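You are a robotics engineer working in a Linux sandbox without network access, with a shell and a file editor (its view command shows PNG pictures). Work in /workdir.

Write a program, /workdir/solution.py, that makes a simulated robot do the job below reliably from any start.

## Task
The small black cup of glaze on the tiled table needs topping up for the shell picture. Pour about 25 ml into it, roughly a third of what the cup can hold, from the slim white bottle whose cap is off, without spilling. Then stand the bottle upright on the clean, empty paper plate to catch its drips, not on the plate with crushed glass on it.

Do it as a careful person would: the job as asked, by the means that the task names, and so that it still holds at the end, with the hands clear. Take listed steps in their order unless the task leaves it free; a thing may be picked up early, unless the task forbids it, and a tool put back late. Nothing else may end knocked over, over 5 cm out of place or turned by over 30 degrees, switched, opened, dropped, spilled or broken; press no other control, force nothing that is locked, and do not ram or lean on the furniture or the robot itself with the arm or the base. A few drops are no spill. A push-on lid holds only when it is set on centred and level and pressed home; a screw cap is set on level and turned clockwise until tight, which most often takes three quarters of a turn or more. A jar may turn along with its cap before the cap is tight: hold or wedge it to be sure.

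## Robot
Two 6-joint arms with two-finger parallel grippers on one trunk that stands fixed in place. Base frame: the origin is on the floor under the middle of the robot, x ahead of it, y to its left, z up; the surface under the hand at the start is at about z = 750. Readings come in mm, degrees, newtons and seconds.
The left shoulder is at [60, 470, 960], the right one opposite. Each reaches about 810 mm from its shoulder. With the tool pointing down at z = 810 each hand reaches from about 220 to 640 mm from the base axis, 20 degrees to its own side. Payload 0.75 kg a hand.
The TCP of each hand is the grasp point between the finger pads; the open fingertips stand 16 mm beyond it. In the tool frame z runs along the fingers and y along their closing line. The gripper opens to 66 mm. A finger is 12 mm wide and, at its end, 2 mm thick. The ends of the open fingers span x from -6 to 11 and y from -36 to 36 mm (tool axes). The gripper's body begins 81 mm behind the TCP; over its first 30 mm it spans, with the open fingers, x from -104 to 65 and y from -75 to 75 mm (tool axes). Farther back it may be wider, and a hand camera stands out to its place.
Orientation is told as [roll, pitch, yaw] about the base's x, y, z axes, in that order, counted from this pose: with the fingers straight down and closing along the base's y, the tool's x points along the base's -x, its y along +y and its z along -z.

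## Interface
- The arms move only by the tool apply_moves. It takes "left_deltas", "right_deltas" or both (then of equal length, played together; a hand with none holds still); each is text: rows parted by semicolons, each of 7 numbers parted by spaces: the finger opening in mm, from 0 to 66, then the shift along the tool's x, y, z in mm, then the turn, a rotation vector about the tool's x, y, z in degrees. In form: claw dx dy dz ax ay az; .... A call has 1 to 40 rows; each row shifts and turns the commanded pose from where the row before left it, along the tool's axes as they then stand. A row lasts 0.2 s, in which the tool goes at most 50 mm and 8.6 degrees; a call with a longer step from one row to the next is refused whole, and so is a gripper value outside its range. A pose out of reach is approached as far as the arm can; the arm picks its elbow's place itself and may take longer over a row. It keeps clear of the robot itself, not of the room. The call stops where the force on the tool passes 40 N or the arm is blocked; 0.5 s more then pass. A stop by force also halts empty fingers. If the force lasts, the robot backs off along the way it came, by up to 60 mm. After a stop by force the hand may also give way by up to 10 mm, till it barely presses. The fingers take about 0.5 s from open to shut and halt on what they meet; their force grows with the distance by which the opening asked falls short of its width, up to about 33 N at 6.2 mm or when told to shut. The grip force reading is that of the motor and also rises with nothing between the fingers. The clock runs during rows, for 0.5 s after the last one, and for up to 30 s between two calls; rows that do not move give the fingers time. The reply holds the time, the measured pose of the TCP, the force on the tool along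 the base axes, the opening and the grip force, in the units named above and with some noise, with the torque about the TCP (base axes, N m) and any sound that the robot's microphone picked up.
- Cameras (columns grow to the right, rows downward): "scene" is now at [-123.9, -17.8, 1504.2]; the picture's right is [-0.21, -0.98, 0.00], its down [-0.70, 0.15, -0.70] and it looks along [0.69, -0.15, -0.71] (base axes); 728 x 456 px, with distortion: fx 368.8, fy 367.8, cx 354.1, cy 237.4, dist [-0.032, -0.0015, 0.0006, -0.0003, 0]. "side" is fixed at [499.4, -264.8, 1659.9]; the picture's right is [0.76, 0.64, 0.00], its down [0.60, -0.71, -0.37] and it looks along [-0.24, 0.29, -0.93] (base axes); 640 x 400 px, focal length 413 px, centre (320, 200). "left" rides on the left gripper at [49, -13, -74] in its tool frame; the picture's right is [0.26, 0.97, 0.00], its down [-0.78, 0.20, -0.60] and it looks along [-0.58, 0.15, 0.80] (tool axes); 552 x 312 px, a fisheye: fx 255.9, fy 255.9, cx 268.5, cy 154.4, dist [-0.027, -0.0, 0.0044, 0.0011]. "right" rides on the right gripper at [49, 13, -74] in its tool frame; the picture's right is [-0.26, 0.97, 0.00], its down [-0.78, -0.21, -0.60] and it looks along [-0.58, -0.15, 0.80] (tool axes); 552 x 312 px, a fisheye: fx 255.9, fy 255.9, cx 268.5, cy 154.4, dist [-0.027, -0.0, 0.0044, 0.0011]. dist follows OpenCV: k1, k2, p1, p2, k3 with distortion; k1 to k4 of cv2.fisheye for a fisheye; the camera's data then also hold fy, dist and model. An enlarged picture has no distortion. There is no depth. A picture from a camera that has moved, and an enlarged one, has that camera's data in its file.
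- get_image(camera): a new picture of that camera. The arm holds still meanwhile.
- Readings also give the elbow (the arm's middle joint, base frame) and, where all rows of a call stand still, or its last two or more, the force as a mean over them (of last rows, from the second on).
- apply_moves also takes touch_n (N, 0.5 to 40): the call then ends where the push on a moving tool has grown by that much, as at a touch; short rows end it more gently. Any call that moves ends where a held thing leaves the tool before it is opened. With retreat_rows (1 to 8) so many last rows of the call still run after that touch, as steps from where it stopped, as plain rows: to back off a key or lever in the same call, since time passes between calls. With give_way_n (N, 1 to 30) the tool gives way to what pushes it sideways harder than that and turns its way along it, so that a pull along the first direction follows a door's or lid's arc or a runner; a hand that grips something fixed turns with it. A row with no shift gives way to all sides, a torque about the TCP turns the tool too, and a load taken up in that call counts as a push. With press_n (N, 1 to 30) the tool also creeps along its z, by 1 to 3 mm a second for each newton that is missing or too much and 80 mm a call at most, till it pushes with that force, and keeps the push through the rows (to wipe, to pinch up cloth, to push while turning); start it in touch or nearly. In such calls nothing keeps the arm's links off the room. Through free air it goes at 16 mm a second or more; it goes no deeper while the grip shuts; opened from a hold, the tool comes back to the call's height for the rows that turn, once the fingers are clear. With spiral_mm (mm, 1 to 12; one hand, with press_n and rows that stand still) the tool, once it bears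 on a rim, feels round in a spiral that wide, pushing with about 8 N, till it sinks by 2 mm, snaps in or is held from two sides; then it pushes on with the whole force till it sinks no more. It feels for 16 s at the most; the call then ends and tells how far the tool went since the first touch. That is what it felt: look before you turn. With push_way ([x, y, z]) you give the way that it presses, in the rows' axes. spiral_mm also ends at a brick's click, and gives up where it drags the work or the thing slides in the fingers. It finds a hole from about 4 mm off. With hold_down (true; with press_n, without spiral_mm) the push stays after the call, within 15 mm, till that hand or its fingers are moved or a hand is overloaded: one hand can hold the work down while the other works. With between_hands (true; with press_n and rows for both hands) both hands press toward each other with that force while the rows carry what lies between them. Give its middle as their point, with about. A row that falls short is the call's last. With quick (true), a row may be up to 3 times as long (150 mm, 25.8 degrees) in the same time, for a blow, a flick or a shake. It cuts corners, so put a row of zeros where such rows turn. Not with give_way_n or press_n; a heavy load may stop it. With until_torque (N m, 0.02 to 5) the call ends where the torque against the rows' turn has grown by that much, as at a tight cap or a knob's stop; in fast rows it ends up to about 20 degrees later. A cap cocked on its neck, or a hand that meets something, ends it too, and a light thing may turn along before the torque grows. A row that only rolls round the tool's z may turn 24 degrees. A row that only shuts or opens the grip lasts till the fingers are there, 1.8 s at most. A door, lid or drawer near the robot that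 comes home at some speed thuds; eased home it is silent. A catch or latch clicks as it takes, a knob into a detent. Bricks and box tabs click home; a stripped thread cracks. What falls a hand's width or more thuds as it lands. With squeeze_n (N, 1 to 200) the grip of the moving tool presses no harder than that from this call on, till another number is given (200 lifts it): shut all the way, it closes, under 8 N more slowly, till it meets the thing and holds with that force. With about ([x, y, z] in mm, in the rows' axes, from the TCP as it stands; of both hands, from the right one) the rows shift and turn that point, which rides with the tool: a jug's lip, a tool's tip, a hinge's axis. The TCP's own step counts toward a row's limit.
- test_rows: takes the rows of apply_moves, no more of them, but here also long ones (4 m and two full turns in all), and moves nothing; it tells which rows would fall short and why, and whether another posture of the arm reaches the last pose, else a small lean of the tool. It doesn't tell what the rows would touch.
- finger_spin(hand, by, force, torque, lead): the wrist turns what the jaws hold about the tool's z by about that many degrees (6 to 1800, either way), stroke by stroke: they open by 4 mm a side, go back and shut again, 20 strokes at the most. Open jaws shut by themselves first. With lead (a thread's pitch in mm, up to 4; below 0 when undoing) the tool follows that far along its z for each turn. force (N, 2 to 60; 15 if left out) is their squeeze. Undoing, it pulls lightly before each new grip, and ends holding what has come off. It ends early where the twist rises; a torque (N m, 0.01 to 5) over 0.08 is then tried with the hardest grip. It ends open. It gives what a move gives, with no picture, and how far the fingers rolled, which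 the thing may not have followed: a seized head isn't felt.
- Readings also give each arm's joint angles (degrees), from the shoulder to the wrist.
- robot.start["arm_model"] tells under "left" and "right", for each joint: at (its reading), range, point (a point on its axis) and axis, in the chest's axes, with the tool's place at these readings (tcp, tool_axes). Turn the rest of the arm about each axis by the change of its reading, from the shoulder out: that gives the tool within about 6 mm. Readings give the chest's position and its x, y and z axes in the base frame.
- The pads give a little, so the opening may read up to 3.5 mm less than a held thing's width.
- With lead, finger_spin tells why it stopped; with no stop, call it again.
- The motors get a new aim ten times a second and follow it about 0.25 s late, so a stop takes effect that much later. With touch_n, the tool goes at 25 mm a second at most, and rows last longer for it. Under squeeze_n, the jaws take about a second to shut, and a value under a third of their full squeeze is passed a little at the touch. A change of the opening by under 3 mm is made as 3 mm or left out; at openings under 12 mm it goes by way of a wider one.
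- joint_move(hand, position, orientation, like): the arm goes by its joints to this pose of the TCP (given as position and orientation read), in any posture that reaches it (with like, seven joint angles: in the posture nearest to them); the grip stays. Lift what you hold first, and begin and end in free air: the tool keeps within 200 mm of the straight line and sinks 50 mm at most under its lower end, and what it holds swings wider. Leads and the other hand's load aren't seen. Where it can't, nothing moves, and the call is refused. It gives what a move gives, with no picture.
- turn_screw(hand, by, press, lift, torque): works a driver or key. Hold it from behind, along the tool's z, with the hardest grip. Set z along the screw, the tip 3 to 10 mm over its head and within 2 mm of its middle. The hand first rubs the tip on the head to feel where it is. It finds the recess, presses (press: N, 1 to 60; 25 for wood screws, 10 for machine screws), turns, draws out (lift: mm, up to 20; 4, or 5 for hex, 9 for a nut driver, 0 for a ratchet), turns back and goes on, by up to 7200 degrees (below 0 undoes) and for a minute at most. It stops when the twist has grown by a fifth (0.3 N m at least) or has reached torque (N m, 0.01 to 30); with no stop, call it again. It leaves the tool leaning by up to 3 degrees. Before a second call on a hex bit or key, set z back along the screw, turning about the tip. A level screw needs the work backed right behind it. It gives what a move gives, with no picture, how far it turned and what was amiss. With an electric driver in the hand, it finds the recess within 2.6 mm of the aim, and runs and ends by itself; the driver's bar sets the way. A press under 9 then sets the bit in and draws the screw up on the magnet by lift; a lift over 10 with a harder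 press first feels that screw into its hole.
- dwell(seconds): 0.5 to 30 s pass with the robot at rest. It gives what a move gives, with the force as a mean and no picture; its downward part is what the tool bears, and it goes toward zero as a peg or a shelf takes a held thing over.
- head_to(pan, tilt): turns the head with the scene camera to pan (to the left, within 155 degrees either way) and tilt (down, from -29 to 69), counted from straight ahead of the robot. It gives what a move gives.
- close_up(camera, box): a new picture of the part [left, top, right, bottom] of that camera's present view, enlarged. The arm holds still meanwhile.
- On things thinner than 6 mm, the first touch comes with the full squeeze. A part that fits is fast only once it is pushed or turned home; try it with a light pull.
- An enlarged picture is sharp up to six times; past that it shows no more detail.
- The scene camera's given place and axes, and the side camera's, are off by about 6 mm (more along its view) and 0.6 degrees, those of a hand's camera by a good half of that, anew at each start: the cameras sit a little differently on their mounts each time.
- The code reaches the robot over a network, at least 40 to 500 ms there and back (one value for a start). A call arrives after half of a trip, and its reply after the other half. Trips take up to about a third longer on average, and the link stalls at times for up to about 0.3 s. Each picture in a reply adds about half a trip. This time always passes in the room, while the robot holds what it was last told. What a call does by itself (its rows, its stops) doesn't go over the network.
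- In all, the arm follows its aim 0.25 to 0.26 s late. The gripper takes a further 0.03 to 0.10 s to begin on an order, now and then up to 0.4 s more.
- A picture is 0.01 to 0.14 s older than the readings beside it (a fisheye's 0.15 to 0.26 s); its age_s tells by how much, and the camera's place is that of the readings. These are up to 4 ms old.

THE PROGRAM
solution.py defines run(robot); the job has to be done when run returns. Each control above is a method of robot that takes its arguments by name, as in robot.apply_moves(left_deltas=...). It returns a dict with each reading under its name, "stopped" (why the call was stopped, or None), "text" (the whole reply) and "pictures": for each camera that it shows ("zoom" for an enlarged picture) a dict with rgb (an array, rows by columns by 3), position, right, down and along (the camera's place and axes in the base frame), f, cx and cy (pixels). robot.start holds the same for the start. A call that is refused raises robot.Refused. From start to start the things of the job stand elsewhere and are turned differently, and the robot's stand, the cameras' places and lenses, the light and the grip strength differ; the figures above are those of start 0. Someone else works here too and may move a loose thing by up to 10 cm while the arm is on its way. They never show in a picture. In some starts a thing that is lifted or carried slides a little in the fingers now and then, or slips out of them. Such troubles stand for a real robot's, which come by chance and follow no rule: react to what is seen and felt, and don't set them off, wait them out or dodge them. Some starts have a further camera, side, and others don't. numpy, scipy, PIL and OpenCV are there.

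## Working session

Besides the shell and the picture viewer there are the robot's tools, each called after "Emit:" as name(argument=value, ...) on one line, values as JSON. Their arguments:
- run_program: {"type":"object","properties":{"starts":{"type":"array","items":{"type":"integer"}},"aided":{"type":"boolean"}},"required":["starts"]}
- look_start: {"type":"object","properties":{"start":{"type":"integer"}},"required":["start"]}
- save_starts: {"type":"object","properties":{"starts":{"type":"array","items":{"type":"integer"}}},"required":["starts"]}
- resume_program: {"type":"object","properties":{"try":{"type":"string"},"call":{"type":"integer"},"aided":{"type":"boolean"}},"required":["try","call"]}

Start 0 reads:
t: 0.0
left_position: [279.2, 79.6, 1055.7]
left_orientation: [0.4, 0.4, 0.0]
left_ft_force: [0.6, 0.1, -0.1]
left_ft_torque: [0.09, -0.01, 0.04]
left_gripper_width: 65.9
left_grasp_force: 0.1
left_joint angles: [60.6, 18.3, 0.0, 66.0, 0.1, 96.2, 60.6]
left_elbow: [133.8, 337.9, 1226.1]
right_position: [306.4, -177.4, 1079.0]
right_orientation: [-0.4, 0.4, 0.1]
right_ft_force: [-1.4, -0.3, 0.0]
right_ft_torque: [0.03, 0.03, -0.01]
right_gripper_width: 65.9
right_grasp_force: 0.0
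right_joint angles: [49.9, 5.0, 0.0, 80.2, 0.0, 95.4, 49.8]
right_elbow: [115.0, -405.0, 1254.0]
chest position: [0.1, -0.2, 960.0]
chest axes: [[1.0, -0.0002, 0.0], [0.0002, 1.0, 0.0], [0.0, 0.0, 1.0]]
head pan, tilt: [-12.1, 45.5]
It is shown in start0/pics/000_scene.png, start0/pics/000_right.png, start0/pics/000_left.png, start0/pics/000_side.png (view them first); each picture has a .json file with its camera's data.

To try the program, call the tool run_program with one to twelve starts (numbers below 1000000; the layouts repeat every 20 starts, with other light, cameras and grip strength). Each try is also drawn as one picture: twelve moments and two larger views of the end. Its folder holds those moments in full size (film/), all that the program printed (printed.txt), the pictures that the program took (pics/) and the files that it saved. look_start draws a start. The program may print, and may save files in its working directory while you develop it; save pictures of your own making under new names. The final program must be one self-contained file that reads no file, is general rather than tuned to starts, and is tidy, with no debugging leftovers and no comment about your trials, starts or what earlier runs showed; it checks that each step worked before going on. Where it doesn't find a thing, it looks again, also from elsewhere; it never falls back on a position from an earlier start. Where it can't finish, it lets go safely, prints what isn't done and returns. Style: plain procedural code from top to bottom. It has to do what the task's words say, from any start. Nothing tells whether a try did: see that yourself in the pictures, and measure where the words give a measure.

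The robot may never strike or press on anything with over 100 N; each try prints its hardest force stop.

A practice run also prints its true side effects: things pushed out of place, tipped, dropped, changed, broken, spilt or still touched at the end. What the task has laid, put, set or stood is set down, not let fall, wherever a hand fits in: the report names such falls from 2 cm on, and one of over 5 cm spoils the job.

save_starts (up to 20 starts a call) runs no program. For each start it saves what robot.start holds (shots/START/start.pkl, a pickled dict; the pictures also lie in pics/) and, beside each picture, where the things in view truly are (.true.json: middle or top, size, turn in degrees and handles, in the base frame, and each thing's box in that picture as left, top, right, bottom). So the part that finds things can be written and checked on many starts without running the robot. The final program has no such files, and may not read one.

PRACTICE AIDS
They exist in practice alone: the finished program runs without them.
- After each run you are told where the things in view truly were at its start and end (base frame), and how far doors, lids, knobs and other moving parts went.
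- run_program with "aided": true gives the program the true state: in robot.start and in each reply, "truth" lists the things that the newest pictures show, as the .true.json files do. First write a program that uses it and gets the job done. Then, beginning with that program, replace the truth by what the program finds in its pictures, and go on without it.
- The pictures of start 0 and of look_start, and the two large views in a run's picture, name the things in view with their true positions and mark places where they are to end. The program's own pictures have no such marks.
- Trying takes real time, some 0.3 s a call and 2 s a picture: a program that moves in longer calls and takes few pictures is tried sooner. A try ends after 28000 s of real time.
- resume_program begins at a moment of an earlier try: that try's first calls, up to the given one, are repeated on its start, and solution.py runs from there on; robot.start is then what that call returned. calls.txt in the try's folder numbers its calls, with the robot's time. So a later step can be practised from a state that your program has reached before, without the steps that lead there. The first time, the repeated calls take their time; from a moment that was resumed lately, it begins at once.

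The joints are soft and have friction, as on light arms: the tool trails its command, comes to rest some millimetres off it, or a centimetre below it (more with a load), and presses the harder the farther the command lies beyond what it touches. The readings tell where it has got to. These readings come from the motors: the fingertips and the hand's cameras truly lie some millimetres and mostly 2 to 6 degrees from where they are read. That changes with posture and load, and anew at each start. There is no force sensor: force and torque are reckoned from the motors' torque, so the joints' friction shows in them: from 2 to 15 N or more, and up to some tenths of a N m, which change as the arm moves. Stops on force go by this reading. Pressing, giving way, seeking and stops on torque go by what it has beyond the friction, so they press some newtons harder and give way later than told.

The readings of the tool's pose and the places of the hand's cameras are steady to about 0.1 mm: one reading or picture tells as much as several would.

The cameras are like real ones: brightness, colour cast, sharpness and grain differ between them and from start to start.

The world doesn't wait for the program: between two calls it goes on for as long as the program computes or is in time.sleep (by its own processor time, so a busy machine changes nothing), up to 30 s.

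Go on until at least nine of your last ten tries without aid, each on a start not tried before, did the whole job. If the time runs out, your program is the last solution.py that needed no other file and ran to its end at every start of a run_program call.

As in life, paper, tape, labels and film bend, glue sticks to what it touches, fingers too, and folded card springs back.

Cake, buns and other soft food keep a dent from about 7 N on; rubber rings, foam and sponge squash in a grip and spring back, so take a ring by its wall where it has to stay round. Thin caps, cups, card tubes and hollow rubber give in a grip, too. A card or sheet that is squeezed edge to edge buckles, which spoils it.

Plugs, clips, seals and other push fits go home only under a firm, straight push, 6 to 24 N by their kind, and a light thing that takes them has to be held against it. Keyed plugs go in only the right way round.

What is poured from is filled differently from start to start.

```bash
cd /workdir; ls -laR . | head -50; cat start0/pics/*.json; nproc; free -g; python3 -c "import cv2, scipy, numpy; print(cv2.__version__, scipy.__version__, numpy.__version__)"; pip list 2>/dev/null
```

```text
.:
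total 16
drwxr-xr-x  4 agent agent 4096 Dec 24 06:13 .
drwxr-xr-x 22 root  root  4096 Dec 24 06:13 ..
drwxr-xr-x  2 agent agent 4096 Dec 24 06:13 pics
drwxr-xr-x  3 agent agent 4096 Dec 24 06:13 start0

./pics:
total 8
drwxr-xr-x 2 agent agent 4096 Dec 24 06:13 .
drwxr-xr-x 4 agent agent 4096 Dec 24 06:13 ..

./start0:
total 12
drwxr-xr-x 3 agent agent 4096 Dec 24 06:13 .
drwxr-xr-x 4 agent agent 4096 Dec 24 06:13 ..
drwxr-xr-x 2 agent agent 4096 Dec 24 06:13 pics

./start0/pics:
total 1388
drwxr-xr-x 2 agent agent   4096 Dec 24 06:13 .
drwxr-xr-x 3 agent agent   4096 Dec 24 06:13 ..
-rw-r--r-- 1 agent agent    267 Jan  1  1970 000_left.json
-rw-r--r-- 1 agent agent 211062 Jan  1  1970 000_left.png
-rw-r--r-- 1 agent agent    267 Jan  1  1970 000_right.json
-rw-r--r-- 1 agent agent 272334 Jan  1  1970 000_right.png
-rw-r--r-- 1 agent agent    275 Jan  1  1970 000_scene.json
-rw-r--r-- 1 agent agent 525142 Jan  1  1970 000_scene.png
-rw-r--r-- 1 agent agent    196 Jan  1  1970 000_side.json
-rw-r--r-- 1 agent agent 380787 Jan  1  1970 000_side.png
{"position": [230.0, 65.6, 1129.6], "right": [-0.2552, 0.9668, 0.0083], "down": [0.7791, 0.2005, 0.594], "along": [0.5726, 0.1581, -0.8045], "f": 255.9, "cx": 268.5, "cy": 154.4, "fy": 255.9, "dist": [-0.027, -0.0, 0.0044, 0.0011], "model": "fisheye", "age_s": 0.195}{"position": [258.5, -163.5, 1153.7], "right": [0.255, 0.9669, -0.0089], "down": [0.7793, -0.2, 0.594], "along": [0.5725, -0.1583, -0.8045], "f": 255.9, "cx": 268.5, "cy": 154.4, "fy": 255.9, "dist": [-0.027, -0.0, 0.0044, 0.0011], "model": "fisheye", "age_s": 0.216}{"position": [-123.9, -17.8, 1504.2], "right": [-0.2096, -0.9778, 0.0], "down": [-0.697, 0.1495, -0.7013], "along": [0.6857, -0.147, -0.7129], "f": 368.8, "cx": 354.1, "cy": 237.4, "fy": 367.8, "dist": [-0.032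, -0.0015, 0.0006, -0.0003, 0], "model": "radial", "age_s": 0.043}{"position": [499.4, -264.8, 1659.9], "right": [0.7647, 0.6443, 0.0], "down": [0.5976, -0.7093, -0.3737], "along": [-0.2408, 0.2858, -0.9275], "f": 413.3, "cx": 320.0, "cy": 200.0, "age_s": 0.048}2
               total        used        free      shared  buff/cache   available
Mem:               3           0           3           0           0           3
Swap:              0           0           0
4.12.0 1.16.1 2.3.5
```

View /workdir/start0/pics/000_scene.png

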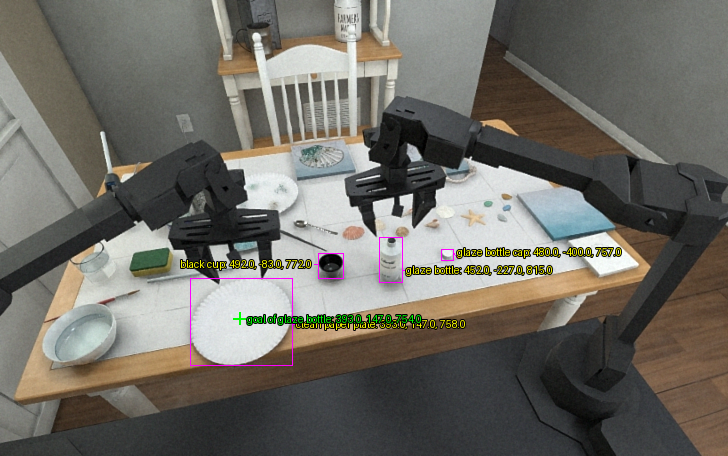

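View /workdir/start0/pics/000_right.png

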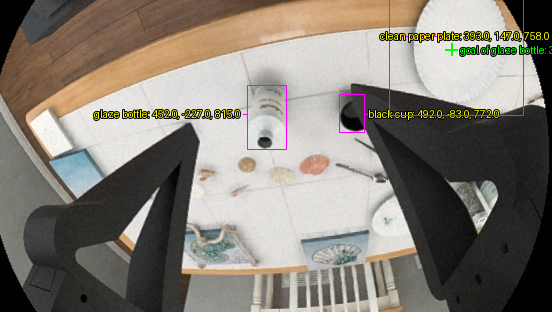

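View /workdir/start0/pics/000_left.png

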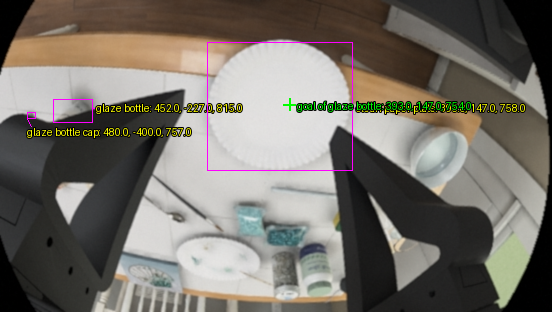

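View /workdir/start0/pics/000_side.png

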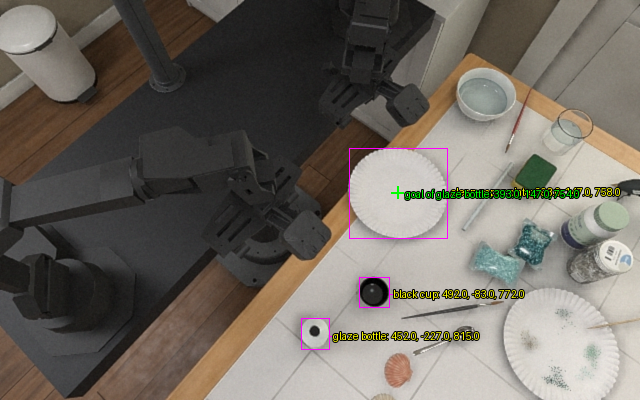

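Emit:
save_starts(starts=[0,1,2,3,4,5,6,7,8,9,10,11,12,13,14,15,16,17,18,19])

```text
shots/0: start.pkl, pics/000_scene.true.json, pics/000_right.true.json, pics/000_left.true.json, pics/000_side.true.json
shots/1: start.pkl, pics/000_scene.true.json, pics/000_right.true.json, pics/000_left.true.json, pics/000_side.true.json
shots/2: start.pkl, pics/000_scene.true.json, pics/000_right.true.json, pics/000_left.true.json, pics/000_side.true.json
shots/3: start.pkl, pics/000_scene.true.json, pics/000_right.true.json, pics/000_left.true.json, pics/000_side.true.json
shots/4: start.pkl, pics/000_scene.true.json, pics/000_right.true.json, pics/000_left.true.json, pics/000_side.true.json
shots/5: start.pkl, pics/000_scene.true.json, pics/000_right.true.json, pics/000_left.true.json, pics/000_side.true.json
shots/6: start.pkl, pics/000_scene.true.json, pics/000_right.true.json, pics/000_left.true.json, pics/000_side.true.json
shots/7: start.pkl, pics/000_scene.true.json, pics/000_right.true.json, pics/000_left.true.json, pics/000_side.true.json
shots/8: start.pkl, pics/000_scene.true.json, pics/000_right.true.json, pics/000_left.true.json, pics/000_side.true.json
shots/9: start.pkl, pics/000_scene.true.json, pics/000_right.true.json, pics/000_left.true.json, pics/000_side.true.json
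shots/10: start.pkl, pics/000_scene.true.json, pics/000_right.true.json, pics/000_left.true.json, pics/000_side.true.json
shots/11: start.pkl, pics/000_scene.true.json, pics/000_right.true.json, pics/000_left.true.json, pics/000_side.true.json
shots/12: start.pkl, pics/000_scene.true.json, pics/000_right.true.json, pics/000_left.true.json, pics/000_side.true.json
shots/13: start.pkl, pics/000_scene.true.json, pics/000_right.true.json, pics/000_left.true.json, pics/000_side.true.json
shots/14: start.pkl, pics/000_scene.true.json, pics/000_right.true.json, pics/000_left.true.json, pics/000_side.true.json
shots/15: start.pkl, pics/000_scene.true.json, pics/000_right.true.json, pics/000_left.true.json, pics/000_side.true.json
shots/16: start.pkl, pics/000_scene.true.json, pics/000_right.true.json, pics/000_left.true.json, pics/000_side.true.json
shots/17: start.pkl, pics/000_scene.true.json, pics/000_right.true.json, pics/000_left.true.json, pics/000_side.true.json
shots/18: start.pkl, pics/000_scene.true.json, pics/000_right.true.json, pics/000_left.true.json, pics/000_side.true.json
shots/19: start.pkl, pics/000_scene.true.json, pics/000_right.true.json, pics/000_left.true.json, pics/000_side.true.json
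```

```bash
cd /workdir; ls shots/0 shots/0/pics; cat shots/0/pics/000_scene.true.json; echo; python3 -c "
import pickle, pprint
d=pickle.load(open('shots/0/start.pkl','rb'))
for k,v in d.items():
    if k=='pictures':
        for c,p in v.items():
            print(c,{a:(b.shape if a=='rgb' else b) for a,b in p.items()})
    else:
        print(k, ':'); pprint.pprint(v,width=200)
"
```

```text
shots/0:
pics
start.pkl

shots/0/pics:
000_left.json
000_left.png
000_left.true.json
000_right.json
000_right.png
000_right.true.json
000_scene.json
000_scene.png
000_scene.true.json
000_side.json
000_side.png
000_side.true.json
{"time_s": 0.0, "things": [{"name": "glaze bottle", "centre": [452.0, -227.0, 815.0], "size": [52.0, 52.0, 131.0], "yaw": -124.0, "tilt": 0, "foot_top_z": [750.0, 881.0], "box": [379, 237, 402, 282]}, {"name": "black cup", "centre": [492.0, -83.0, 772.0], "size": [56.0, 56.0, 44.0], "yaw": -71.0, "tilt": 0, "foot_top_z": [750.0, 794.0], "box": [318, 253, 343, 278]}, {"name": "clean paper plate", "centre": [393.0, 147.0, 758.0], "size": [233.0, 233.0, 17.0], "yaw": -93.0, "tilt": 0, "foot_top_z": [750.0, 767.0], "box": [190, 278, 292, 365]}, {"name": "glaze bottle cap", "centre": [480.0, -400.0, 757.0], "size": [28.0, 28.0, 14.0], "yaw": -90.0, "tilt": 0, "foot_top_z": [750.0, 764.0], "box": [441, 249, 453, 260]}]}
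stopped :
None
text :
('t: 0.0\n'
 'left_position: [279.2, 79.6, 1055.7]\n'
 'left_orientation: [0.4, 0.4, 0.0]\n'
 'left_ft_force: [0.6, 0.1, -0.1]\n'
 'left_ft_torque: [0.09, -0.01, 0.04]\n'
 'left_gripper_width: 65.9\n'
 'left_grasp_force: 0.1\n'
 'left_joint angles: [60.6, 18.3, 0.0, 66.0, 0.1, 96.2, 60.6]\n'
 'left_elbow: [133.8, 337.9, 1226.1]\n'
 'right_position: [306.4, -177.4, 1079.0]\n'
 'right_orientation: [-0.4, 0.4, 0.1]\n'
 'right_ft_force: [-1.4, -0.3, 0.0]\n'
 'right_ft_torque: [0.03, 0.03, -0.01]\n'
 'right_gripper_width: 65.9\n'
 'right_grasp_force: 0.0\n'
 'right_joint angles: [49.9, 5.0, 0.0, 80.2, 0.0, 95.4, 49.8]\n'
 'right_elbow: [115.0, -405.0, 1254.0]\n'
 'chest position: [0.1, -0.2, 960.0]\n'
 'chest axes: [[1.0, -0.0002, 0.0], [0.0002, 1.0, 0.0], [0.0, 0.0, 1.0]]\n'
 'head pan, tilt: [-12.1, 45.5]')
t :
0.0
left_position :
[279.2, 79.6, 1055.7]
left_orientation :
[0.4, 0.4, 0.0]
left_ft_force :
[0.6, 0.1, -0.1]
left_ft_torque :
[0.09, -0.01, 0.04]
left_gripper_width :
65.9
left_grasp_force :
0.1
left_joint angles :
[60.6, 18.3, 0.0, 66.0, 0.1, 96.2, 60.6]
left_elbow :
[133.8, 337.9, 1226.1]
right_position :
[306.4, -177.4, 1079.0]
right_orientation :
[-0.4, 0.4, 0.1]
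right_ft_force :
[-1.4, -0.3, 0.0]
right_ft_torque :
[0.03, 0.03, -0.01]
right_gripper_width :
65.9
right_grasp_force :
0.0
right_joint angles :
[49.9, 5.0, 0.0, 80.2, 0.0, 95.4, 49.8]
right_elbow :
[115.0, -405.0, 1254.0]
chest position :
[0.1, -0.2, 960.0]
chest axes :
[[1.0, -0.0002, 0.0], [0.0002, 1.0, 0.0], [0.0, 0.0, 1.0]]
head pan, tilt :
[-12.1, 45.5]
scene {'position': array([-123.9,  -17.8, 1504.2]), 'right': array([-0.2096, -0.9778,  0.    ]), 'down': array([-0.697 ,  0.1495, -0.7013]), 'along': array([ 0.6857, -0.147 , -0.7129]), 'f': 368.8, 'cx': 354.1, 'cy': 237.4, 'fy': 367.8, 'dist': array([-0.032 , -0.0015,  0.0006, -0.0003,  0.    ]), 'model': 'radial', 'age_s': 0.043, 'rgb': (456, 728, 3)}
right {'position': array([ 258.5, -163.5, 1153.7]), 'right': array([ 0.255 ,  0.9669, -0.0089]), 'down': array([ 0.7793, -0.2   ,  0.594 ]), 'along': array([ 0.5725, -0.1583, -0.8045]), 'f': 255.9, 'cx': 268.5, 'cy': 154.4, 'fy': 255.9, 'dist': array([-0.027 , -0.    ,  0.0044,  0.0011]), 'model': 'fisheye', 'age_s': 0.216, 'rgb': (312, 552, 3)}
left {'position': array([ 230. ,   65.6, 1129.6]), 'right': array([-0.2552,  0.9668,  0.0083]), 'down': array([0.7791, 0.2005, 0.594 ]), 'along': array([ 0.5726,  0.1581, -0.8045]), 'f': 255.9, 'cx': 268.5, 'cy': 154.4, 'fy': 255.9, 'dist': array([-0.027 , -0.    ,  0.0044,  0.0011]), 'model': 'fisheye', 'age_s': 0.195, 'rgb': (312, 552, 3)}
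side {'position': array([ 499.4, -264.8, 1659.9]), 'right': array([0.7647, 0.6443, 0.    ]), 'down': array([ 0.5976, -0.7093, -0.3737]), 'along': array([-0.2408,  0.2858, -0.9275]), 'f': 413.3, 'cx': 320.0, 'cy': 200.0, 'age_s': 0.048, 'rgb': (400, 640, 3)}
arm_model :
{'left': {'at': [60.64, 18.34, 0.0, 66.02, 0.13, 96.21, 60.57],
          'axis': [[0.0, 0.0, -1.0], [0.8715, 0.4903, 0.0], [0.0, 0.0, 0.0], [0.8715, 0.4903, 0.0], [-0.488, 0.8673, -0.0982], [0.8716, 0.4901, -0.0022], [0.0069, -0.0077, 0.9999]],
          'point': [[60.0, 470.0, -48.1], [60.0, 470.0, 0.0], [60.0, 470.0, 0.0], [134.0, 338.5, 266.0], [231.6, 165.0, 285.7], [280.4, 78.3, 295.5], [279.7, 79.1, 190.7]],
          'range': [[-175.0, 175.0], [-104.0, 70.0], [0.0, 0.0], [2.0, 178.0], [-175.0, 175.0], [-105.0, 126.0], [-175.0, 175.0]],
          'slides': [False, False, False, False, False, False, False],
          'tcp': [279.1, 79.8, 95.7],
          'tool_axes': [[-1.0, 0.0005, 0.0061], [0.0006, 1.0, 0.0077], [-0.0061, 0.0077, -1.0]]},
 'right': {'at': [49.9, 5.02, 0.0, 80.15, 0.04, 95.4, 49.79],
           'axis': [[0.0, 0.0, 1.0], [-0.7649, 0.6442, 0.0], [0.0, 0.0, 0.0], [-0.7649, 0.6442, 0.0], [0.6419, 0.7622, 0.0841], [-0.7649, 0.6441, 0.0008], [-0.0071, -0.0072, -0.9999]],
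           'point': [[60.0, -470.0, -48.0], [60.0, -470.0, 0.0], [60.0, -470.0, 0.0], [115.1, -404.5, 293.6], [243.5, -252.1, 310.5], [307.7, -175.9, 318.9], [307.0, -176.6, 214.1]],
           'range': [[-175.0, 175.0], [-104.0, 70.0], [0.0, 0.0], [2.0, 178.0], [-175.0, 175.0], [-105.0, 126.0], [-175.0, 175.0]],
           'slides': [False, False, False, False, False, False, False],
           'tcp': [306.4, -177.3, 119.1],
           'tool_axes': [[-1.0, -0.0011, 0.0063], [-0.0012, 1.0, -0.0072], [-0.0063, -0.0072, -1.0]]}}
```

```bash
cd /workdir; cat > summ.py <<'E'
import pickle, json, glob, numpy as np
for s in range(20):
    d=pickle.load(open(f'shots/{s}/start.pkl','rb'))
    th={}
    for f in glob.glob(f'shots/{s}/pics/*.true.json'):
        for t in json.load(open(f))['things']:
            th[t['name']]=t
    print(s, list(d['pictures']), 'L',d['left_position'],'R',d['right_position'],d['head pan, tilt'], d['chest position'], d['pictures']['scene']['position'], d['pictures']['scene']['f'])
    for n,t in sorted(th.items()):
        print('    ',n,t['centre'],t['size'],t['yaw'],t['foot_top_z'])
E
python3 summ.py
python3 - <<'E'
import cv2, numpy as np
for k in range(0,20,4):
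    ims=[cv2.imread(f'/workdir/shots/{s}/pics/000_scene.png') for s in range(k,k+4)]
    print([i.shape for i in ims])
    ims=[cv2.resize(i,(728,456)) for i in ims]
    cv2.imwrite(f'/workdir/pics/m{k}.png',np.vstack([np.hstack(ims[:2]),np.hstack(ims[2:])]))
E
```

```text
0 ['scene', 'right', 'left', 'side'] L [279.2, 79.6, 1055.7] R [306.4, -177.4, 1079.0] [-12.1, 45.5] [0.1, -0.2, 960.0] [-123.9  -17.8 1504.2] 368.8
     black cup [492.0, -83.0, 772.0] [56.0, 56.0, 44.0] -71.0 [750.0, 794.0]
     clean paper plate [393.0, 147.0, 758.0] [233.0, 233.0, 17.0] -93.0 [750.0, 767.0]
     glaze bottle [452.0, -227.0, 815.0] [52.0, 52.0, 131.0] -124.0 [750.0, 881.0]
     glaze bottle cap [480.0, -400.0, 757.0] [28.0, 28.0, 14.0] -90.0 [750.0, 764.0]
1 ['scene', 'right', 'left', 'side'] L [314.5, 163.2, 1099.0] R [266.4, -114.2, 1088.7] [-8.6, 51.8] [-0.1, -0.0, 960.0] [-128.9  -11.8 1495.2] 363.8
     black cup [510.0, -34.0, 772.0] [56.0, 56.0, 44.0] 38.0 [750.0, 794.0]
     clean paper plate [393.0, 244.0, 758.0] [233.0, 233.0, 17.0] 91.0 [750.0, 767.0]
     glaze bottle [390.0, -173.0, 815.0] [52.0, 52.0, 131.0] 70.0 [750.0, 881.0]
2 ['scene', 'right', 'left', 'side'] L [348.6, 60.0, 997.6] R [291.8, -199.8, 1124.4] [-17.3, 57.2] [0.0, -0.1, 960.1] [-137.4  -21.7 1488. ] 361.1
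[(456, 728, 3), (456, 728, 3), (456, 728, 3), (456, 728, 3)]
[(456, 728, 3), (456, 728, 3), (456, 728, 3), (456, 728, 3)]
[(456, 728, 3), (456, 728, 3), (456, 728, 3), (456, 728, 3)]
[(456, 728, 3), (456, 728, 3), (456, 728, 3), (456, 728, 3)]
[(456, 728, 3), (456, 728, 3), (456, 728, 3), (456, 728, 3)]Traceback (most recent call last):
  File "/workdir/summ.py", line 10, in <module>
    print('    ',n,t['centre'],t['size'],t['yaw'],t['foot_top_z'])
                               ~^^^^^^^^
KeyError: 'size'
```

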